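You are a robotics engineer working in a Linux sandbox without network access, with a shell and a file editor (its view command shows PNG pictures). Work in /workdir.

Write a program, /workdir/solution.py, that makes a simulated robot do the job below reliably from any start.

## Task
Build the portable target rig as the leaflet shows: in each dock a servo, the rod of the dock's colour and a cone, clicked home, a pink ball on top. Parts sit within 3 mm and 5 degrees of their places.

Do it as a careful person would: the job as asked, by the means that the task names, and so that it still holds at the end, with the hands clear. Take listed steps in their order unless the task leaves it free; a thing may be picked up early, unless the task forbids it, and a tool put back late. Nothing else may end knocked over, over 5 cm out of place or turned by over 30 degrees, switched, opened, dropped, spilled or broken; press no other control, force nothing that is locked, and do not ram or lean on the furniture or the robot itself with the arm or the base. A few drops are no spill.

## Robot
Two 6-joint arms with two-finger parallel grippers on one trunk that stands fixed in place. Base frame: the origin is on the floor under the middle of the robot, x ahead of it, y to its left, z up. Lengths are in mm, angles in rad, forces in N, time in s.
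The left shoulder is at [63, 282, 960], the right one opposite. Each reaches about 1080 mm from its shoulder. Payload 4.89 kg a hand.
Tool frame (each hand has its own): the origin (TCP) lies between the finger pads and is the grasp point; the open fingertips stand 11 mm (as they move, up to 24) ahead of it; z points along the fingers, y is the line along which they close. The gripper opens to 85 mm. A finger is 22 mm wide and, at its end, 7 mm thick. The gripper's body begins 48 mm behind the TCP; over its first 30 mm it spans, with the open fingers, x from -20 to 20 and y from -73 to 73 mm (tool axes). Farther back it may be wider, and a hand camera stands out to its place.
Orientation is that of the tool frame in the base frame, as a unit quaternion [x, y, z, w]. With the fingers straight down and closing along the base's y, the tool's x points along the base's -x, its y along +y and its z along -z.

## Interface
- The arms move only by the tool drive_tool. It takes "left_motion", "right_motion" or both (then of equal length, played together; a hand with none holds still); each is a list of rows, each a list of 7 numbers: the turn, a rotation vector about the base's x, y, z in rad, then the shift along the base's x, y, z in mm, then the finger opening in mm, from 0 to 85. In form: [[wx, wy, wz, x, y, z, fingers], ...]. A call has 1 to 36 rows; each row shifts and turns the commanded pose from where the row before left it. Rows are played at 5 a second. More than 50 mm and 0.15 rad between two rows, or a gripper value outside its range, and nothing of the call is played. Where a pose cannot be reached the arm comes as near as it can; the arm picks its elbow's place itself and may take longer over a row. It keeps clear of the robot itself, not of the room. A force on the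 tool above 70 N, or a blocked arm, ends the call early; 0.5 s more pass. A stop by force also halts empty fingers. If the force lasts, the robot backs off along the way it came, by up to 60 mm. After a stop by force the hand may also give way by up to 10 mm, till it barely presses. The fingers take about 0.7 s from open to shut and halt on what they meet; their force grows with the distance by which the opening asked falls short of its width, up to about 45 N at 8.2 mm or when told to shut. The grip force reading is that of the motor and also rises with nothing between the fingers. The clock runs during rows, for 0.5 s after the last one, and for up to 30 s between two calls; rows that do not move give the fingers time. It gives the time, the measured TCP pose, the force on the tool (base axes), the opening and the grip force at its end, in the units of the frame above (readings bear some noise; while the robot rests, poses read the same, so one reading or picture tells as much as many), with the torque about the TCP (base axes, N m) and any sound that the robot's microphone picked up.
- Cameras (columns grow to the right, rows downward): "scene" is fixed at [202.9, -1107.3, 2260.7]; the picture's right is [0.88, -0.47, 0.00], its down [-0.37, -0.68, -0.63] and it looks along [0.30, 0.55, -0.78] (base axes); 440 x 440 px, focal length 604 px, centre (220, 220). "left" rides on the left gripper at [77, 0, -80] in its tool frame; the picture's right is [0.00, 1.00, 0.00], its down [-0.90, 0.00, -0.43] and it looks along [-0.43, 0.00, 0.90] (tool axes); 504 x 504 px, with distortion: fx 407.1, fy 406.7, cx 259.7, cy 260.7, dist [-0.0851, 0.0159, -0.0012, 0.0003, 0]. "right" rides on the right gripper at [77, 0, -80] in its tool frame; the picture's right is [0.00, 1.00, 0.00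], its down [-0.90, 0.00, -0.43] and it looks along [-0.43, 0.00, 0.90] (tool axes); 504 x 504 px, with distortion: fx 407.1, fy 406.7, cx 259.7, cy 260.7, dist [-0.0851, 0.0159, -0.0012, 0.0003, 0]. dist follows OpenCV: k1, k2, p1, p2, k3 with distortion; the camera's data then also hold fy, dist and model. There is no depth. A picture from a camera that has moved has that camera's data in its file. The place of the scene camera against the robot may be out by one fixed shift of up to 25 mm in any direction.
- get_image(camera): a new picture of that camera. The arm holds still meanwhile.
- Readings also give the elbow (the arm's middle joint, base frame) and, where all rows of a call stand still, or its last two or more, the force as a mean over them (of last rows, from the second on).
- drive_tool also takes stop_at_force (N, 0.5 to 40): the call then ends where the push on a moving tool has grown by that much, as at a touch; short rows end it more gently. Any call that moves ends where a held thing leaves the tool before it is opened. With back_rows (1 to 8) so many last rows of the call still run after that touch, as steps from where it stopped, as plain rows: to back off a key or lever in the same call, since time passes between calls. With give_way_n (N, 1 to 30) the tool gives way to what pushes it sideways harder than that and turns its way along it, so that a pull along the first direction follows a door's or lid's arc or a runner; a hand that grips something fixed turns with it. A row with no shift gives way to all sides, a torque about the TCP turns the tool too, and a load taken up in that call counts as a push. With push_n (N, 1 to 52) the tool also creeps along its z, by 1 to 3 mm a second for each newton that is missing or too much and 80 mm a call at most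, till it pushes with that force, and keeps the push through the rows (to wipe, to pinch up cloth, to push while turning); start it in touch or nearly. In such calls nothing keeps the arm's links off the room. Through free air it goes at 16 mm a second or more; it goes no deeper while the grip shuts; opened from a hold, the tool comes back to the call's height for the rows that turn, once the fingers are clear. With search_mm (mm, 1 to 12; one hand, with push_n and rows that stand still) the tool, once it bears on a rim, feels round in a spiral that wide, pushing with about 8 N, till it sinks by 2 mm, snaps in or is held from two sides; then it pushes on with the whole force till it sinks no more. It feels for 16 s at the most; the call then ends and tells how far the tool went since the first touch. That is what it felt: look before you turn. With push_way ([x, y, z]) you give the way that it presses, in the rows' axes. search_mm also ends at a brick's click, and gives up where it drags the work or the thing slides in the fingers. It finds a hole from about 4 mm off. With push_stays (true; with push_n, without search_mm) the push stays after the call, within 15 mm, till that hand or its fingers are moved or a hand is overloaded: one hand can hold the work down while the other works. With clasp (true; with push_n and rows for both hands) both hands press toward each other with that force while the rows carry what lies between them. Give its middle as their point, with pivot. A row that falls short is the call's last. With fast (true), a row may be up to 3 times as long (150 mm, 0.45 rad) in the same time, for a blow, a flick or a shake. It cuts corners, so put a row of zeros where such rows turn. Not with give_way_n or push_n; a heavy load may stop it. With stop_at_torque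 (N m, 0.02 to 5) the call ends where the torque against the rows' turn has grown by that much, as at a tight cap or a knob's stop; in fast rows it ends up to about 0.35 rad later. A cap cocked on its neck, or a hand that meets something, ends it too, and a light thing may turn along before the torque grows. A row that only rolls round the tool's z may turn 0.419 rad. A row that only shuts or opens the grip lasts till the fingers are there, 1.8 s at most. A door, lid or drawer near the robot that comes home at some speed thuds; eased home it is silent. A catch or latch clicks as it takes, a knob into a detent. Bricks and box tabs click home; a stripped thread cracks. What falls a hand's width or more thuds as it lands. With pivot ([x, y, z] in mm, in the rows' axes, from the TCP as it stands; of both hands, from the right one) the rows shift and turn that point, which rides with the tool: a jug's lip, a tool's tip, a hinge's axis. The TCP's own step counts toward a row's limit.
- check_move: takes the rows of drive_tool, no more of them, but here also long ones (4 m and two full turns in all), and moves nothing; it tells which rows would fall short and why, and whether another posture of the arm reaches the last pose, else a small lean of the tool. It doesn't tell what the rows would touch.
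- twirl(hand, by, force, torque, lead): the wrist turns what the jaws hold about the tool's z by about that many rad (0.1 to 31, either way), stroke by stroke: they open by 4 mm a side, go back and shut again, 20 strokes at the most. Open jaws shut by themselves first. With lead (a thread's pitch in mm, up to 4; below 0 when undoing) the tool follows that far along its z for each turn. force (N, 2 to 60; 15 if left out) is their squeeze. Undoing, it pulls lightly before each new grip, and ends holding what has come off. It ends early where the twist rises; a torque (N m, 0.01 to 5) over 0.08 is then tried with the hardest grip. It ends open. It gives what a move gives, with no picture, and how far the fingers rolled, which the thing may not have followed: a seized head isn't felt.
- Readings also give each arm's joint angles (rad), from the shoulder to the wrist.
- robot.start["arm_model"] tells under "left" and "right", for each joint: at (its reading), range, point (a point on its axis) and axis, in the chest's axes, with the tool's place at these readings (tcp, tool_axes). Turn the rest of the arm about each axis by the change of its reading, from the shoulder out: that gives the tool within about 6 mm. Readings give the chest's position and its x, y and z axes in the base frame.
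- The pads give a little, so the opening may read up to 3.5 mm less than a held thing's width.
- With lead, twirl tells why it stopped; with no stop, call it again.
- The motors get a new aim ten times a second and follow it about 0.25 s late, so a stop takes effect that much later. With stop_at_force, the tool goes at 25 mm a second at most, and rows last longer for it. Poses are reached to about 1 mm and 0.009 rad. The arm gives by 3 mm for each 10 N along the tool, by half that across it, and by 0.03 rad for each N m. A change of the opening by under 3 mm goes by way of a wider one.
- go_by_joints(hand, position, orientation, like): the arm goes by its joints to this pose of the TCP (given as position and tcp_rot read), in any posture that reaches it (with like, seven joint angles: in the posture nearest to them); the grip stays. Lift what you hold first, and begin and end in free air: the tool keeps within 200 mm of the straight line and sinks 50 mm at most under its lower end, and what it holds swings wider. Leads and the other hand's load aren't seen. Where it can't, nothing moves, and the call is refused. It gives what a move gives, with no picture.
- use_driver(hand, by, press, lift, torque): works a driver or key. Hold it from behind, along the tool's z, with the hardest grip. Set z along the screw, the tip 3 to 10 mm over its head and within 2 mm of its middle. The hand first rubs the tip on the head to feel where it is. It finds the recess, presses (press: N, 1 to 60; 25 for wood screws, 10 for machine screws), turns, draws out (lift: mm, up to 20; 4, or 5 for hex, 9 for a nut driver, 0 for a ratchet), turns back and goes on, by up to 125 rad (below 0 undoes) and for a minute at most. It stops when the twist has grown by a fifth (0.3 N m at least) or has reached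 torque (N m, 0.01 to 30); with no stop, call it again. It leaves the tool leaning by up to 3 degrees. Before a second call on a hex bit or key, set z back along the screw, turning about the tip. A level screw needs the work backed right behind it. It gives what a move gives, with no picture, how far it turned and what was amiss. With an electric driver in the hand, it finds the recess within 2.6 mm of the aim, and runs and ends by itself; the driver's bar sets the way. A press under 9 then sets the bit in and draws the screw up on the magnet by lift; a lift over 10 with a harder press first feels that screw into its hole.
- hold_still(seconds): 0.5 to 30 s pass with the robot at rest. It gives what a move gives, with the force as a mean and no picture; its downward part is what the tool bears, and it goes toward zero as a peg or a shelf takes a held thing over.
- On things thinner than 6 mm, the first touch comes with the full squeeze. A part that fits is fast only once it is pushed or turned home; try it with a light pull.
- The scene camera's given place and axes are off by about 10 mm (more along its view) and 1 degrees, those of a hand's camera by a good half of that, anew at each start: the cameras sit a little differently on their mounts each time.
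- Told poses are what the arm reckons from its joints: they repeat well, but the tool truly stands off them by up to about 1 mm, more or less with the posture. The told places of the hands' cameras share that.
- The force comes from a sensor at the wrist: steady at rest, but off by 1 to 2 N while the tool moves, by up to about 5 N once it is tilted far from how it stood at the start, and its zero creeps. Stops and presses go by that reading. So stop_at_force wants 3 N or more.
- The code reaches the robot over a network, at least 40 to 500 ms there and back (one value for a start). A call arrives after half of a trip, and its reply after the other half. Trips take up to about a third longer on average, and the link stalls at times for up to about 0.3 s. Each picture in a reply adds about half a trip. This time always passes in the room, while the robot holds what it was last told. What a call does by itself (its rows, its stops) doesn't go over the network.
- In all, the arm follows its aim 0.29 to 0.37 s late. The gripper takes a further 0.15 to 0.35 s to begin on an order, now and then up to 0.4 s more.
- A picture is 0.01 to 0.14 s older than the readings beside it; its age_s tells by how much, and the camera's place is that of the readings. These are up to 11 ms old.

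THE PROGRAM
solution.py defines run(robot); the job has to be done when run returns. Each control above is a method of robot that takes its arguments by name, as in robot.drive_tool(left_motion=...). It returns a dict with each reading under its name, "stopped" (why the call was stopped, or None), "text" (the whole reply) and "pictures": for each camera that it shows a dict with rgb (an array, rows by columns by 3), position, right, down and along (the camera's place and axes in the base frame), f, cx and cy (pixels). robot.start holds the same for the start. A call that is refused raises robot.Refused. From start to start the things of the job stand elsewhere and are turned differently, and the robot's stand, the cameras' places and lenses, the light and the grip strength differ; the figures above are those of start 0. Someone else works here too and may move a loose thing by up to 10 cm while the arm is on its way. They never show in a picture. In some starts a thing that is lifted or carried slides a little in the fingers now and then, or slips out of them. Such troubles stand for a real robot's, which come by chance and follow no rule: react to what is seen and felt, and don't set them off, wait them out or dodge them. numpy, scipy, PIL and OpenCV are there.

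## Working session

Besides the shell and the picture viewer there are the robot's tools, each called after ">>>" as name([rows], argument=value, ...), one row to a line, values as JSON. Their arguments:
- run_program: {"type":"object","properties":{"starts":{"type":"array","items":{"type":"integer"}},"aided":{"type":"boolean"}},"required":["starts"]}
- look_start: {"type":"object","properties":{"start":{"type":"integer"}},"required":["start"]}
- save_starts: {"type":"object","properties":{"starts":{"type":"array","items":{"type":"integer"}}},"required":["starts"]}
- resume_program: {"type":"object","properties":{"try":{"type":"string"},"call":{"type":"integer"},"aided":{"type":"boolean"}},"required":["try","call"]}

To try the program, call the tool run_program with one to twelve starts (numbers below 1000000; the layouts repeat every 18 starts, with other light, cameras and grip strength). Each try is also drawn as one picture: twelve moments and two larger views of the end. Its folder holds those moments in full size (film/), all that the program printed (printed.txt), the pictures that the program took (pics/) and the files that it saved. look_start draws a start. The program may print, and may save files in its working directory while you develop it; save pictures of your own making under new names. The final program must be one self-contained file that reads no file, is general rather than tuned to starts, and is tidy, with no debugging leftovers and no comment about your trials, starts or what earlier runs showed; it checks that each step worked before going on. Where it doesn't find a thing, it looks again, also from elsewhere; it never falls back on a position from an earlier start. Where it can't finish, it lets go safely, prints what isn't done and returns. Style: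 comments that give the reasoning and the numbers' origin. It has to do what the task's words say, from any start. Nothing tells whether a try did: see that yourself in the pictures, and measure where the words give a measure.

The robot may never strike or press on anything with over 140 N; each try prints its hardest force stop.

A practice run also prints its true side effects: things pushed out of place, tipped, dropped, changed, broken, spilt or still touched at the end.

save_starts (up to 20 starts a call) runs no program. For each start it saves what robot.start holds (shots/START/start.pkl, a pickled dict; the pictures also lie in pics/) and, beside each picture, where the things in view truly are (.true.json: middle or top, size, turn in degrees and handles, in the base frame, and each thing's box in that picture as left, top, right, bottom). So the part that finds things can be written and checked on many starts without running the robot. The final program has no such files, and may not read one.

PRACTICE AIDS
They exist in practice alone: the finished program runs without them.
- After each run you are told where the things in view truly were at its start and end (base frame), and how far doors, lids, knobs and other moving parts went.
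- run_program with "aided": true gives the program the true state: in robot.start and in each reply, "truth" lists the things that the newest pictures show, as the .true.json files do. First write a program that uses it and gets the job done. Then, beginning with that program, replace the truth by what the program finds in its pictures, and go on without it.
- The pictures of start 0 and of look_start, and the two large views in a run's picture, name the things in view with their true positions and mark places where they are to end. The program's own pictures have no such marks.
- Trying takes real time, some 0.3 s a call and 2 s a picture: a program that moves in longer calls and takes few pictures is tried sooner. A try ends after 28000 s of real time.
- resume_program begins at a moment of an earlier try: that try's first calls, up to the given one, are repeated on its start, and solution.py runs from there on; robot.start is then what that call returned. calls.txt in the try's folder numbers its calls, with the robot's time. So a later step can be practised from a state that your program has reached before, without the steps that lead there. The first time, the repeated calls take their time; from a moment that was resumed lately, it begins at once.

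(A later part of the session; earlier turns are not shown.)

```bash
cd /workdir && cat src/45_grips.py src/47_plan.py src/50_hands.py
```

```text
# ---------------------------------------------------------------------------
# Choosing grips
# ---------------------------------------------------------------------------
# T is the tool's pose in the part's frame; width is the part's between the pads, opening the fingers' as they come.
Grip = namedtuple("Grip", "T width opening cost")
BACK_OFF = 70.0
# How far a part must rise to be well clear of a hole, a dock or a socket.
LIFT = {"servo": 30.0, "rod": 42.0, "cone": 36.0, "ball": 40.0}


def shut_gap(shape, grip):
    return BALL_SQUEEZED if shape == "ball" else grip.width


def backed(tools, mm):
    return tools @ pose(-mm * EZ)


def raised(tools, mm):
    return pose(mm * EZ) @ tools


def pinches(shape, fallen):
    """Height on the part's axis, width, how far the fingertips reach past that point, azimuths, tilts and cost."""
    usual = (-56, -48, -40, -30, -15, 0, 12, 24, 32, 40, 48, 56, 64)
    across = (-135, -120, -105, -90, -75, -60, -45, 36, 45, 52, 60, 75, 90, 105, 120, 135)
    if shape == "servo":
        ways = [(36, 26.8, 12, [0], usual, 0), (45, 47.8, 14, [90], usual, 0),
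                (78, 15.5, 8, range(0, 180, 15), (-48, -32, 24, 32, 40, 48, 56), 4)]
        more = [(36, 26.8, 12, [0], usual + across, 1), (14, 26.8, 10, [0], across, 2), (45, 47.8, 9, [90], usual + across, 1),
                (45, 47.8, 3, [90], across, 1.5), (13, 34.7, 6, [90], across, 2), (76, 15.5, 6, (0, 90), across, 4)]
    elif shape == "cone":
        ways = [(53.7, 2 * CONE_R, 15, [0], usual, 0)]
        more = [(53.7, 2 * CONE_R, 8, [0], usual + across + (-160, 160), 1),
                *((8, 15.5, depth, [0], across + (-160, 160, 180), 2) for depth in (0, 5))]
    elif shape == "ball":
        ways, more = [(0, 2 * BALL_R, 11, [0], [0], 0)], [(0, 2 * BALL_R, 5, [0], [0], 1)]
    else:
        top = ROD_LENGTH[shape]
        ways = [(43, 13, 12, [0], usual, 0), (max(top - 60, 72), 8, 12, [0], usual, 0.7),
                (top - 22, 8, 12, [0], usual, 1.5)]
        # On a rod that lies, the pads' lower corners must stay 1.5 mm above its underside. With the tool tilted only
        # those corners grip, about 19 mm times the tilt's cosine short of where the tool's axis meets the rod.
        places = [(42, 13, 0), (9, 8, 3)] + [(height, 8, 1.5) for height in np.linspace(top - 9, 78, top // 35)]
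        more = [(height - 19 * cos, width, (width / 2 - 1.5 - 11 * abs(cos)) / np.sqrt(1 - cos ** 2), [0], [tilt], cost)
                for height, width, cost in places for tilt, cos in zip(across, np.cos(rad(across)))]
    return more if fallen else ways


@cache
def grips(shape, fallen=False):
    """The ways to hold a part, with the tool tilted against the part's axis; there are more for one that has fallen.

    Best is a tilt of about 25 degrees with the camera beneath: it then sees the part and its seat from the side."""
    found = []
    for height, width, depth, azimuths, tilts, cost in pinches(shape, fallen):
        for azimuth, tilt in itertools.product(azimuths, tilts):
            R = turn(rad(azimuth) * EZ) @ turn(-rad(tilt) * EY) @ FINGERS_DOWN
            grip = Grip(pose(height * EZ - (fingertip(width) - depth) * R[:, 2], R), width, width + (9 if fallen else 16),
                        cost + min(((abs(tilt) - 25) / 30) ** 2, 2.5) + (tilt < 0))
            spheres = hand_spheres(grip.opening)
            on_the_way = apply(grip.T, spheres[:, :3] - np.arange(0, BACK_OFF, 10)[:, None, None] * EZ)
            if (part_distance(shape, on_the_way) - spheres[:, 3]).min() > 2:
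                found.append(grip)
    return found


@cache
def symmetries(shape):
    """Turns of a part that leave it as it is, and what each costs: a ball is best taken from above."""
    about_z = [turn(a * EZ) for a in np.arange(0, 2 * np.pi, np.pi if shape == "servo" else np.pi / 12)]
    tilts = (-75, -60, -45, -30, -15, 0, 12, 24, 32, 40, 48, 56) if shape == "ball" else (0,)
    cants = (0, -18, 18) if shape == "ball" else (0,)
    turns = [(pose(R=R @ turn(-rad(tilt) * EY) @ turn(rad(cant) * EX)), ((abs(tilt) - 15) / 30) ** 2 + (tilt < 0) + abs(cant) / 6)
             for R in about_z for tilt in tilts for cant in cants]
    return np.array([T for T, _ in turns]), np.array([cost for _, cost in turns])


def carried_spheres(shape, grip):
    part = BEADS[shape]
    return np.vstack([hand_spheres(shut_gap(shape, grip)), np.c_[apply(inverse(grip.T), part[:, :3]), part[:, 3]]])


def lift_for(part, room):
    """How far to raise a part straight up: less than usual where something overhangs it."""
    heights, beads = np.linspace(8, LIFT[part.kind], 8), BEADS[part.shape]
    centres = apply(part.T, beads[:, :3]) + heights[:, None, None] * EZ
    return heights[(np.minimum(room.clearance(centres, beads[:, 3]), 3) + heights / 30).argmax()]


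def rate(arm, room, shape, grip, T):
    """What it costs to use a grip on a part at T (inf if it cannot be done), and T turned by the best symmetry.

    Taking and putting are the same way, run in opposite directions: the open hand goes along its own axis,
    and the shut hand straight up or down."""
    turns, cost = symmetries(shape)
    poses, lift = T @ turns, LIFT[kind_of(shape)]
    tools, wide, shut = poses @ grip.T, hand_spheres(grip.opening), hand_spheres(shut_gap(shape, grip))
    stops = [(tools, wide), (backed(tools, BACK_OFF), wide), (raised(tools, lift), shut),
             (tools, shut), (raised(tools, lift / 2), shut), *((backed(tools, mm), wide) for mm in (15, 32, 50))]
    left, least, strain = np.arange(len(tools)), np.full(len(tools), room.FAR), np.zeros(len(tools))
    for at, spheres in stops:
        q, reachable = arm.solve(at[left])
        left, q = left[reachable], q[reachable]
        if len(left):
            least[left] = np.minimum(least[left], room.clearance(*arm.spheres(q, spheres)))
            strain[left] = np.maximum(strain[left], arm.strain(q))
            left = left[least[left] > 0.8]
        if not len(left):
            return np.inf, T
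    total = cost[left] + strain[left] + arm.bad_luck(tools[left]) + 24 / np.minimum(least[left], 15)
    return total.min(), poses[left[total.argmin()]]


def strokes(arm, room, part, way, lengths):
    """For each length the best stroke of the shut fingertips that pushes a part that far: start, end and cost."""
    spheres, turns = hand_spheres(0), Rotation.random(1500, random_state=0).as_matrix()
    turns = turns[turns[:, 2, 2] < -0.35]
    # First the fingers' lowest point is put just under the part's middle; then they are drawn back until clear of it.
    tips = spheres[spheres[:, 2] > -15]
    at = tips[:, :3] @ turns.transpose(0, 2, 1)
    lowest = (at[..., 2] - tips[:, 3]).min(1)
    origins = part.middle - turns[:, :, 2] * fingertip(0) * (1, 1, 0) - (lowest[:, None] + 3) * EZ
    for _ in range(30):
        touching = (part_distance(part.shape, apply(inverse(part.T), at + origins[:, None])) - tips[:, 3]).min(1) < 3
        origins[touching] -= 4 * way
    tools = np.array([pose(origin, R) for origin, R in zip(origins, turns)])

    def room_at(tools, room):
        q, reachable = arm.solve(tools)
        least = np.full(len(tools), -1.0)
        least[reachable] = room.clearance(*arm.spheres(q[reachable], spheres))
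        return least

    least, with_part = np.full(len(tools), room.FAR), Room(room.ground, room.things + [part])
    for mm in (0, BACK_OFF, 15, 32, 50):
        least = np.minimum(least, room_at(backed(tools, mm), with_part))
        tools, least = tools[least > 0.8], least[least > 0.8]
    starts, ends, costs = [], [], np.full(len(lengths), np.inf)
    for k, length in enumerate(lengths):
        pushed = pose((length + 5) * way) @ tools
        least = np.minimum(least, room_at(pushed, room))
        if not (least > 0.8).any():
            break
        cost = np.where(least > 0.8, 6 / np.clip(least, 0.8, 15) + arm.bad_luck(tools), np.inf)
        starts.append(tools[cost.argmin()])
        ends.append(pushed[cost.argmin()])
        costs[k] = cost.min()
    return starts, ends, costs


# ---------------------------------------------------------------------------
# Planning: which part goes where next, and with which hand and grip
# ---------------------------------------------------------------------------
# start is the part's pose, turned by a symmetry so that start @ grip.T is the tool's pose.
Move = namedtuple("Move", "cost hand part start grip goal")
# A push with the shut fingertips, from one tool pose to another.
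Nudge = namedtuple("Nudge", "cost hand part start end")
# A take that costs more than this is cramped: under about 6 mm of room, or at the end of the arm's reach.
EASY = 6.5
# A part can be in the hand's way from this far off.
NEAR = 150.0


def cheapest(moves):
    return sorted(moves, key=lambda move: move.cost)


class Planner:
    """Plans for one state of the table."""

    def __init__(self, arms, ground, parts):
        self.arms, self.ground, self.parts = arms, ground, parts
        self.loose = [part for part in parts if not part.dock]
        self.known_takes = {}

    def open_seats(self, kind):
        done = [part.dock for part in self.parts if part.kind == kind]
        return [seated(kind, dock, self.ground.plate) for dock in DOCK_AT if dock not in done]

    def ready_seats(self, kind):
        """The open seats that have their part of the kind before in place."""
        under = KINDS[KINDS.index(kind) - 1]
        return [seat for seat in self.open_seats(kind)
                if kind == "servo" or any(part.dock == seat.dock and part.kind == under for part in self.parts)]

    def room(self, without, extra=()):
        return Room(self.ground, [part for part in self.parts if part not in without] + list(extra))

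    def later_room(self, kind):
        """The room as it will be when all parts of this kind, and of those before it, are fitted."""
        kinds = KINDS[:KINDS.index(kind) + 1]
        return self.room([part for part in self.loose if part.kind in kinds],
                         [seat for earlier in kinds for seat in self.open_seats(earlier)])

    def takes_in(self, room, part):
        """All ways to take a part, as moves without a goal, the best first."""
        takes = []
        for fallen in (False, True):
            if part.lean > 0.1 or not takes:
                rated = [(rate(arm, room, part.shape, grip, part.T), hand, grip)
                         for hand, arm in self.arms.items() for grip in grips(part.shape, fallen)]
                takes += [Move(cost + grip.cost, hand, part, start, grip, None)
                          for (cost, start), hand, grip in rated if cost < np.inf]
        return cheapest(takes)

    def takes(self, part):
        if part not in self.known_takes:
            self.known_takes[part] = self.takes_in(self.room([part]), part)
        return self.known_takes[part]

    def easy_takes(self, room, part):
        """The takes that are not cramped, provided that there is a plain way to the best of them."""
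        takes = [take for take in self.takes_in(room, part) if take.cost < EASY + 3 * (part.lean > 0.1)]
        for take in takes[:1]:
            arm, lifted = self.arms[take.hand], raised(take.start @ take.grip.T, LIFT[part.kind])
            if not Passage(arm, room, carried_spheres(part.shape, take.grip), lifted, arm.parked).plain(14.0):
                return []
        return takes

    def has_way(self, move, now):
        """Whether the hand can get from where it is now to the part, and with it to the goal."""
        arm, whole, room = self.arms[move.hand], self.room([]), self.room([move.part])
        if isinstance(move, Nudge):
            return bool(Passage(arm, whole, hand_spheres(0), now, backed(move.start, BACK_OFF)).any())
        shape, grip = move.part.shape, move.grip
        taking, putting = move.start @ grip.T, rate(arm, room, shape, grip, move.goal.T)[1] @ grip.T
        lifted, above = raised(taking, lift_for(move.part, room)), raised(putting, LIFT[move.part.kind])
        return bool(Passage(arm, whole, hand_spheres(grip.opening), now, backed(taking, BACK_OFF)).any()
                    and Passage(arm, room, carried_spheres(shape, grip), lifted, above).any())

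    def moves_to(self, goal, takes, room):
        """The best two of those takes that also let the part be put at a goal."""
        moves = []
        for take in takes:
            if len(moves) < 2 or take.cost < moves[1].cost - 2:
                cost = rate(self.arms[take.hand], room, goal.shape, take.grip, goal.T)[0]
                if cost < np.inf:
                    moves = cheapest(moves + [take._replace(cost=take.cost + cost, goal=goal)])
        return moves[:2]

    def wanted(self, kind):
        """The loose parts of a kind for which a seat is ready."""
        return [part for part in self.loose if any(seat.shape == part.shape for seat in self.ready_seats(kind))]

    def fittings(self, kind):
        """Moves that fit a part of this kind. The far seats come first: they are hard to reach over the near ones."""
        parts = self.wanted(kind)
        side = np.sign(sum(part.middle[1] - self.ground.plate[1, 3] for part in parts))
        for seat in sorted(self.ready_seats(kind), key=lambda seat: side * seat.T[1, 3] - 0.5 * seat.T[0, 3]):
            in_the_way = [part for part in self.loose if gap_between(part, seat) < 0]
            yield from cheapest(move for part in parts if part.shape == seat.shape and in_the_way in ([], [part])
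                                for move in self.moves_to(seat, self.takes(part), self.room([part])))[:4]

    def is_awkward(self, part):
        """Whether a part stands where the towers will, or where they will wall it in."""
        towers = [seated(kind, dock, self.ground.plate) for kind in KINDS for dock in DOCK_AT]
        if min(gap_between(part, tower) for tower in towers) < 25:
            return True
        return not self.easy_takes(self.later_room(part.kind), part)

    def spots(self, part, keep_free=()):
        """Places on the bare table where a part could be put down, the roomy and near ones first."""
        ground, others = self.ground, [other.middle[:2] for other in self.parts if other is not part]
        xy = ground.xy[::12, ::12].reshape(-1, 2)
        edge = ground.read(ground.away_from(~ground.bare), xy)
        crowd = norm(xy[:, None] - np.reshape(others, (-1, 2)), axis=2).min(1, initial=200)
        cost = (0.1 * norm(xy - part.middle[:2], axis=1) + 0.3 * np.abs(xy[:, 0] - 720)
                - np.minimum(edge, 70) - np.minimum(crowd, 120))
        apart = norm(xy[:, None] - np.reshape(keep_free, (-1, 2)), axis=2).min(1, initial=200)
        usable = np.flatnonzero((edge > 36) & (crowd > 72) & (apart > NEAR))
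        chosen = []
        for at in xy[usable[np.argsort(cost[usable])]]:
            if all(norm(at - other) > 60 for other in chosen):
                chosen.append(at)
        return [Part(part.shape, T) for at in chosen[:20] for T in resting_poses(part, at)]

    def clearings(self, part, keep_free=()):
        """Moves that put a part down where it is easy to take and to fit from, now and later."""
        room, later = self.room([part]), self.later_room(part.kind)
        seats = [seat for seat in self.open_seats(part.kind) if seat.shape == part.shape]
        for spot in self.spots(part, keep_free) if self.takes(part) else []:
            moves = self.moves_to(spot, self.takes(part), room)
            if moves:
                onward = self.easy_takes(later, spot)
                fitting_room = self.room([other for other in self.loose if other.kind == part.kind])
                if any(self.moves_to(seat, onward, fitting_room) for seat in seats):
                    yield from moves

    def nudges(self, part):
        """Pushes that bring a part which cannot be gripped to where it can, or at least to where there is more room."""
        room, beads, found = self.room([part]), BEADS[part.shape], []
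        others = np.reshape([other.middle[:2] for other in self.parts if other is not part], (-1, 2))
        for yaw in heading(part.T[:3, 2]) + np.arange(12) * np.pi / 6:
            way, lengths = turn(yaw * EZ) @ EX, np.arange(10, 91, 10)
            # A part may graze what it passes, but it has to stay well on the table.
            passing = apply(part.T, beads[:, :3]) + lengths[:, None, None] * way + 3 * EZ
            free = ((room.clearance(passing, 0.8 * beads[:, 3]) > 0)
                    & ~self.ground.read(self.ground.grown(~self.ground.table, 60), part.middle + lengths[:, None] * way))
            lengths = lengths[np.logical_and.accumulate(free)]
            for hand, arm in self.arms.items():
                starts, ends, cost = strokes(arm, room, part, way, lengths)
                for k in np.flatnonzero(np.isfinite(cost))[:0:-3]:
                    moved = Part(part.shape, shifted(part.T, lengths[k] * way))
                    crowd = norm(others - moved.middle[:2], axis=1).min(initial=130)
                    found.append(Nudge(cost[k] - crowd / 10 + 10 * (not self.takes_in(room, moved)),
                                       hand, part, starts[k], ends[k]))
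        return cheapest(found)

    def moves(self, kind, tidy):
        """What can be done toward fitting the next part of a kind, in the order of preference."""
        if tidy:
            for part in self.loose:
                if part.kind in ("cone", "ball") and part.kind != kind and self.is_awkward(part):
                    yield from self.clearings(part)
        yield from self.fittings(kind)
        # No direct way: put a part down to take it anew, clear away what hems it or its seat in, or push it.
        wanted = self.wanted(kind)
        for part in wanted:
            yield from self.clearings(part)
        for part in wanted:
            places = [thing.middle[:2] for thing in [part] + self.ready_seats(kind) if thing.shape == part.shape]
            gaps = {other: norm(places - other.middle[:2], axis=1).min() for other in self.loose if other is not part}
            near = sorted((other for other in gaps if gaps[other] < NEAR), key=gaps.get)
            freed = Planner(self.arms, self.ground, [other for other in self.parts if other not in near])
            if near and any(itertools.chain(freed.fittings(kind), freed.clearings(part))):
                for other in near:
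                    yield from self.clearings(other, places)
        for part in wanted:
            yield from self.nudges(part)


def resting_poses(part, at):
    """How a part may be put down on the table: upright if it can stand, and lying if it has fallen or is a rod."""
    turns = [turn(rad(yaw) * EZ) for yaw in {"servo": (0, 45, 90, 135), "rod": ()}.get(part.kind, (0,))]
    if part.kind == "rod" or part.lean > 0.5:
        lying = max(LYING[part.kind], key=lambda R: np.abs(R[2] @ part.T[2, :3]))
        turns += [turn(rad(yaw) * EZ) @ lying for yaw in range(0, 360, 60)]
    poses = [pose(np.r_[at, 0] - R @ middle_of(part.shape), R) for R in turns]
    return [shifted(T, (TABLE_Z - Part(part.shape, T).bounds[0][2]) * EZ) for T in poses]


# ---------------------------------------------------------------------------
# Driving the arms
# ---------------------------------------------------------------------------
ROW_MM, ROW_RAD, ROWS_A_CALL = 46.0, 0.14, 36


class Hand:
    """One arm with its gripper and camera. Both hands share the newest readings."""

    def __init__(self, name, robot, readings):
        self.name, self.robot, self.readings = name, robot, readings
        self.arm, self.camera, self.side = Arm(name, robot.start), Camera(), HANDS[name]
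        self.opening, self.clicked = FULL_GAP, False

    def read(self, key):
        return np.asarray(self.readings[f"{self.name}_{key}"], float)

    @property
    def tool(self):
        return pose(self.read("position"), Rotation.from_quat(self.read("tcp_rot")).as_matrix())

    @property
    def gap(self):
        return float(np.clip(self.read("finger_gap"), 0, FULL_GAP))

    @property
    def angles(self):
        return self.arm.solve(self.tool[None])[0][0]

    def miss(self, tool):
        return norm(self.tool[:3, 3] - tool[:3, 3])

    def play(self, rows, **options):
        """Play rows of turn and shift, in as many calls as it takes; return why they were stopped, if they were."""
        rows = [[*map(float, row), float(self.opening)] for row in rows]
        for first in range(0, len(rows), ROWS_A_CALL):
            reply = self.robot.drive_tool(**{f"{self.name}_motion": rows[first:first + ROWS_A_CALL]}, **options)
            self.readings.update(reply)
            self.clicked |= "snap" in str(reply.get("heard"))
            if reply["stopped"]:
                break
        return reply["stopped"]

    def move(self, corners, step=ROW_MM, **options):
        """Go along straight lines, and let the arm catch up for one more row.

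        Rows are relative, so the first corner stands for where the tool is now."""
        chain = [corners[0], *np.vstack([line_poses(A, B, step, ROW_RAD) for A, B in zip(corners, corners[1:])])]
        rows = [np.r_[rotvec(B[:3, :3] @ A[:3, :3].T), B[:3, 3] - A[:3, 3]] for A, B in zip(chain, chain[1:])]
        return self.play(rows + [np.zeros(6)], **options)

    def travel(self, corners, pace):
        """Go along straight lines in joint space; pace is the share of the full speed."""
        chain = [self.tool]
        for a, b in zip([self.angles, *corners], corners):
            dense = self.arm.place(joint_line(self.arm, a, b, 4))[0]
            for T in dense[:-1]:
                step = twist_between(chain[-1], T)
                if norm(step[3:]) > pace * (ROW_MM - 6) or norm(step[:3]) > pace * (ROW_RAD - 0.035):
                    chain.append(T)
            # The arm lags by a third of a second, and would cut the corner without a pause there.
            chain += [dense[-1]] * 2
        return self.move(chain[:-1])

    def wait(self, rows=1, **options):
        return self.play([np.zeros(6)] * rows, **options)

    def load(self):
        """The downward force on the tool, as a mean at rest."""
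        self.wait(3)
        return -self.read("mean force")[2]

    def set_fingers(self, opening):
        """Move the fingers and wait until they rest: they may begin up to 0.75 s late, and creep into foam."""
        self.opening = opening
        self.wait(2)
        for _ in range(5):
            before = self.gap
            if abs(before - opening) < 1 or (self.wait() is None and abs(self.gap - before) < 0.5):
                break

    def let_go(self, opening):
        self.set_fingers(opening)
        self.move([self.tool, backed(self.tool, BACK_OFF)], step=15)

    def set_down(self):
        """If the fingers hold something, lower it until it touches whatever is beneath, and let go."""
        if self.gap > self.opening + 1.5:
            self.move([self.tool, raised(self.tool, TABLE_Z - self.tool[2, 3])], step=5, stop_at_force=5)
            self.let_go(min(self.gap + 30, FULL_GAP))

    def look(self):
        picture = self.robot.get_image(camera=self.name)["pictures"][self.name]
        return View(picture, self.camera, self.gap)
```

```bash
cd /workdir && cat src/60_finding.py src/65_close.py
```

```text
# ---------------------------------------------------------------------------
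# Finding the parts
# ---------------------------------------------------------------------------
PART_COUNT = {"servo": 5, "cone": 5, "ball": 5, **dict.fromkeys(ROD_LENGTH, 1)}
CELL = 4.0


def views_of(point, views, most):
    """The nearest views that show a point."""
    shown = [view for view in views if view.shows(point)]
    return sorted(shown, key=lambda view: norm(view.T[:3, 3] - point))[:most]


def evidence(view, ground):
    """For each pixel and each of SIGNS: 1 where it shows, -1 where not, 0 where the picture cannot tell."""
    uv = np.mgrid[0:view.size[1]:4, 0:view.size[0]:4][::-1].transpose(1, 2, 0) + 1.5
    on_table = ground.read(ground.table, view.on_plane(uv, TABLE_Z)).reshape(uv.shape[:2])
    shown = 2 * view.signs(ground.plate) - 1
    # The floor is as dark as the parts, and a ball may hide a black part.
    shown[cv2.resize(on_table.astype(np.float32), view.size) < 0.99, 0] = 0
    shown[view.mask("pink") > 0, 0] = 0
    return np.pad((shown * view.open[..., None])[1:-1, 1:-1], ((1, 1), (1, 1), (0, 0)))


def read_pixels(image, uv, sign):
    u, v = (np.clip(np.rint(uv[..., k]), 0, image.shape[1 - k] - 1).astype(int) for k in (0, 1))
    return image[v, u, sign]


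def marked_cells(shown, ground, wanted):
    """For each of SIGNS the cells over the table in whose direction most views show it (none for white: that is all)."""
    xy = ground.xy[::2, ::2][wanted[::2, ::2]]
    layers = []
    for z in np.arange(TABLE_Z + 3, TABLE_Z + 100, CELL):
        cells = np.c_[xy, np.full(len(xy), z)]
        total = sum(read_pixels(image, view.project(cells), slice(None)).astype(np.float32) for view, image in shown.items())
        layers.append([cells[(total[:, sign] > 1.2) & (name != "white")] for sign, name in enumerate(SIGNS)])
    return [np.vstack(marked) for marked in zip(*layers)]


def cells_beside(part, cells):
    return [marked[part_distance(part.shape, apply(inverse(part.T), marked)) > 5] for marked in cells]


def rest_turns(shape, leaning):
    """The ways in which a part can come to rest on level ground, or else leaning on something."""
    def round_z(R, count, span=2 * np.pi):
        return [turn(span * k / count * EZ) @ R for k in range(count)]

    if shape == "ball":
        return [np.eye(3)]
    if leaning:
        step = rad(7 if shape in ROD_LENGTH else 20)
        return [R for lean in np.arange(step, np.pi, step)
                for spin in round_z(np.eye(3), 4 if shape == "servo" else 1, np.pi)
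                for R in round_z(turn(lean * EY) @ spin, int(2 * np.pi * np.sin(lean) / step) + 1)]
    if shape == "cone":
        return [np.eye(3), turn(np.pi * EX)] + round_z(LYING["cone"][0], 16)
    if shape == "servo":
        return round_z(np.eye(3), 8, np.pi) + round_z(LYING["servo"][0], 16) + round_z(LYING["servo"][1], 16)
    return [np.eye(3)] + round_z(LYING["rod"][0], 60)


@cache
def faces(shape, direction):
    """Points on a 4 mm lattice that look black or coloured from a direction, and the sign of each."""
    middle, toward = middle_of(shape), unit(np.array(direction) + 1e-3)
    reach = max(middle[2], BALL_R) + 16
    lattice = np.mgrid[-reach:reach:CELL, -reach:reach:CELL, 0:1].reshape(3, -1).T
    eye = middle + 500 * toward
    rays = unit(middle + lattice @ (swing(EZ, toward) @ turn(0.4 * EZ)).T - eye)
    depth, colour, _ = cast(eye, rays, [Body(SOLIDS[shape], np.eye(4))])
    hit, sign = np.nonzero(norm(colour[:, None] - [LOOKS[name] for name in SIGNS], axis=2) < 0.01)
    return eye + rays[hit] * depth[hit, None], sign


# Heights on a part's axis that show one sign from nearly all sides. The second is for when the first is hidden,
# or hangs over the table's edge.
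ANCHORS = {"servo": [(73, "black"), (15, "black")], "cone": [(42, "black"), (12, "black")], "ball": [(0, "pink")],
           "white": [(70, "black"), (112, "black")], **{colour: [(41, colour)] for colour in ROD_LENGTH if colour in HUES}}


def proposals(shape, anchor, cells, shown, ground, leaning):
    """(area, part) for resting parts that account for a good deal of what the views show."""
    point, sign = anchor[0] * EZ, SIGNS.index(anchor[1])
    tiles, tile_of = np.unique(cells[sign][:, :2] // 48, axis=0, return_inverse=True)
    rests = [(R, Part(shape, pose(-R @ point, R)).bounds[0][2]) for R in rest_turns(shape, leaning)]
    found = []
    for tile in range(len(tiles)):
        anchors = cells[sign][tile_of.ravel() == tile]
        middle = anchors.mean(0)
        level = 80 if leaning else min(ground.read(ground.height, anchors).max(), RACK_H)
        views = views_of(middle, shown, 5)
        shifts = [view.project(anchors) - view.project(middle) for view in views]
        for R, below in rests:
            gap = anchors[:, 2] + below - TABLE_Z
            resting = np.flatnonzero((gap > (-14 if shape == "ball" else -3)) & (gap < level + 3))
            if len(resting) and len(views) > 1:
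                score, most = 0.0, 0
                for view, shift in zip(views, shifts):
                    points, signs = faces(shape, tuple(np.rint(4 * unit((view.T[:3, 3] - middle) @ R))))
                    uv = view.project(middle + (points - point) @ R.T)
                    score = score + read_pixels(shown[view], uv + shift[resting, None], signs).sum(1, dtype=float)
                    most += len(points)
                if score.max() > {"cone": 0.3, "ball": 0.3, "servo": -0.05, "white": 0.15}.get(shape, -0.2) * most:
                    found.append((score.max() / len(views), Part(shape, pose(anchors[resting[score.argmax()]] - R @ point, R))))
    return sorted(found, key=lambda entry: -entry[0])[:25 if leaning else None]


def filling(part, views, others, plate):
    """How many of a part's points that are not hidden look as they should, and how many there are."""
    right = total = 0.0
    for view in views:
        eye = view.T[:3, 3]
        points, signs = faces(part.shape, tuple(np.rint(8 * unit((eye - part.middle) @ part.T[:3, :3]))))
        points = apply(part.T, points)
        uv = view.project(points)
        seen = (view.within(uv) & (view.sample(view.open, uv) > 0)
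                & (cast(eye, unit(points - eye), others)[0] > norm(points - eye, axis=1)))
        right, total = right + read_pixels(view.signs(plate), uv, signs)[seen].sum(dtype=float), total + seen.sum()
    return right, total


def judge(part, result, views, others, plate):
    """A fit's merit: the share of its edges that are found times the share of its faces that look right."""
    right, total = filling(part, views, others, plate)
    return result.quality * right / (total + 5)


def is_gone(part, views, others, plate):
    """Whether the views show a good piece of the part's place, and no part there."""
    right, total = filling(part, views, others, plate)
    return total > 25 and right < 0.35 * total


def overlap(a, b):
    """Whether two parts would have to share space."""
    if norm(a.middle - b.middle) > 150:
        return False
    return (part_distance(b.shape, apply(inverse(b.T) @ a.T, BEADS[a.shape][:, :3])) < 2).mean() > 0.2


def settled(part, ground):
    """A part that seems to lean a little stands upright, and one that lies touches the ground."""
    axis = part.T[:3, 2]
    if part.lean < 0.1:
        R, gap = swing(axis, EZ) @ part.T[:3, :3], 0.0
    else:
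        # A round part is turned about its axis so that one of the grips comes from straight above.
        R = part.T[:3, :3] if part.kind == "servo" else swing(EZ, axis) @ turn(heading(axis) * EZ)
        lowest = part.corners[part.corners[:, 2].argmin()]
        gap = lowest[2] - TABLE_Z - ground.read(ground.height, lowest)
    return Part(part.shape, pose(part.middle - R @ middle_of(part.shape) - gap * (-12 < gap < 3) * EZ, R))


def find_parts(views, ground, known, seats):
    """The parts that the views show on the ground or in open seats, other than the known ones.

    A wrong guess has a merit of under 0.4; a rod, which is glossy and thin, seldom gets more than 0.7."""
    shown = {view: evidence(view, ground) for view in views}
    # A ball may have rolled into the gap beside the table.
    cells = marked_cells(shown, ground, ground.grown(ground.table, 60) & ground.grown(ground.height < ground.TALL, 30))
    for part in known:
        cells = cells_beside(part, cells)
    wanted = {shape: count - sum(part.shape == shape for part in known) for shape, count in PART_COUNT.items()}
    tried, results, sure = [], [], list(known)

    def lacking(shape):
        return sum(part.shape == shape for part in sure) < PART_COUNT[shape]

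    def guesses():
        yield from (Part(seat.shape, raised(seat.T, up)) for seat in seats for up in (0, 6) if known)
        for k, leaning in ((0, False), (1, False), (0, True)):
            tried.clear()
            queue = [entry for shape in filter(lacking, wanted) for anchor in ANCHORS[shape][k:k + 1]
                     for entry in proposals(shape, anchor, cells, shown, ground, leaning)]
            yield from (guess for _, guess in sorted(queue, key=lambda entry: -entry[0]))

    for guess in guesses():
        alike = sum(other.shape == guess.shape and abs(other.lean - guess.lean) < 0.3
                    and norm(other.middle - guess.middle) < 30 for other in tried)
        if alike >= 3 or not lacking(guess.shape) or any(overlap(guess, part) for part in sure):
            continue
        tried.append(guess)
        seen_by = views_of(guess.middle, views, 7)
        others = ground.bodies + [part.body for part in sure if norm(part.middle - guess.middle) < 200]
        spread = np.r_[[1e-4 if guess.kind == "ball" else 0.15] * 3, [5] * 3]
        result = fit(guess.body.solids, guess.T, spread, pose(guess.middle), seen_by, others, (6, 5, 4, 3, 2, 2))
        part = Part(guess.shape, result.T)
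        merit = judge(part, result, seen_by, others, ground.plate)
        results.append((merit, part))
        if merit > (0.5 if part.kind == "rod" else 0.62) and not any(overlap(part, other) for other in sure):
            sure.append(part)
            cells[:] = cells_beside(part, cells)
    found = []
    for merit, part in sorted(results, key=lambda entry: -entry[0]):
        if (merit > (0.3 if part.shape in HUES else 0.43 if part.shape == "white" else 0.37) and wanted[part.shape] > 0
                and not any(overlap(part, other) for other in [*known, *found])):
            wanted[part.shape] -= 1
            found.append(part)
    find_parts.results = results
    return [settled(part, ground) for part in found]


# ---------------------------------------------------------------------------
# Close looks
# ---------------------------------------------------------------------------
WIDE_REACHES = (22, 16, 11, 7, 5, 3, 2)


def without_spin(part, T):
    """A round part's pose T, turned back about its axis to match the part's pose: that turn cannot be seen."""
    if part.kind == "servo":
        return T
    R = part.T[:3, :3]
    return pose(T[:3, 3], R if part.kind == "ball" else swing(R[:, 2], T[:3, 2]) @ R)


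def measure(part, spread, about, view, others, plate, reaches=(8, 5, 3, 3, 2)):
    """A part as one view shows it, with the merit of that fit."""
    spread = np.multiply(spread, [1e-3] * 3 + [1] * 3) if part.kind == "ball" else spread
    result = fit(part.body.solids, part.T, spread, about, [view], others, reaches)
    seen = Part(part.shape, without_spin(part, result.T), part.dock)
    return judge(seen, result, [view], others + view.fingers(), plate), seen


def measure_resting(part, view, others, plate):
    """A loose part near where it is expected. It may have shifted or turned, but it keeps its height."""
    tip, sink = (0.004, 1.2) if part.lean < 0.1 else (0.008, 0.5) if part.kind == "rod" else (0.04, 1.2)
    near = measure(part, (tip, tip, 0.06, 2, 2, sink), pose(part.middle), view, others, plate)
    if near[0] > 0.55:
        return near
    # A rod has about 7 degrees of play in the rack.
    tip = 0.05 if part.kind == "rod" and part.lean < 0.2 else tip
    wide = measure(part, (tip, tip, 0.2, 6, 6, sink), pose(part.middle), view, others, plate, WIDE_REACHES)
    return max(near, wide, key=lambda entry: entry[0])


def measure_held(shape, grip, view, others, plate):
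    """A held part. The pads fix it across their faces; along them it may have slid down, or turned."""
    shape = "squeezed ball" if shape == "ball" else shape
    part = Part(shape, view.tool @ inverse(grip.T))
    pinch = backed(view.tool, 12 - fingertip(grip.width))
    fits = [measure(part, (0.008, 0.015, 0.008, 1.0, 0.4, 1.0), pinch, view, others, plate)]
    if fits[0][0] < 0.6:
        across = view.tool[:3, 1]
        down = unit(across * across[2] - EZ)
        for slide, tip in itertools.product(range(0, 60 if part.kind == "rod" else 40, 8),
                                            (0,) if part.kind == "ball" else (0, -0.2, 0.2)):
            slid = Part(shape, twisted(pinch, (0, tip, 0, 0, 0, 0)) @ inverse(pinch) @ shifted(part.T, slide * down))
            fits.append(measure(slid, (0.02, 0.15, 0.02, 6, 0.5, 6), pinch, view, others, plate, WIDE_REACHES))
            if fits[-1][0] > 0.7:
                break
    # A slide is believed only where it explains the picture clearly better.
    return max(fits, key=lambda entry: entry[0] + 0.1 * (entry is fits[0]))
```

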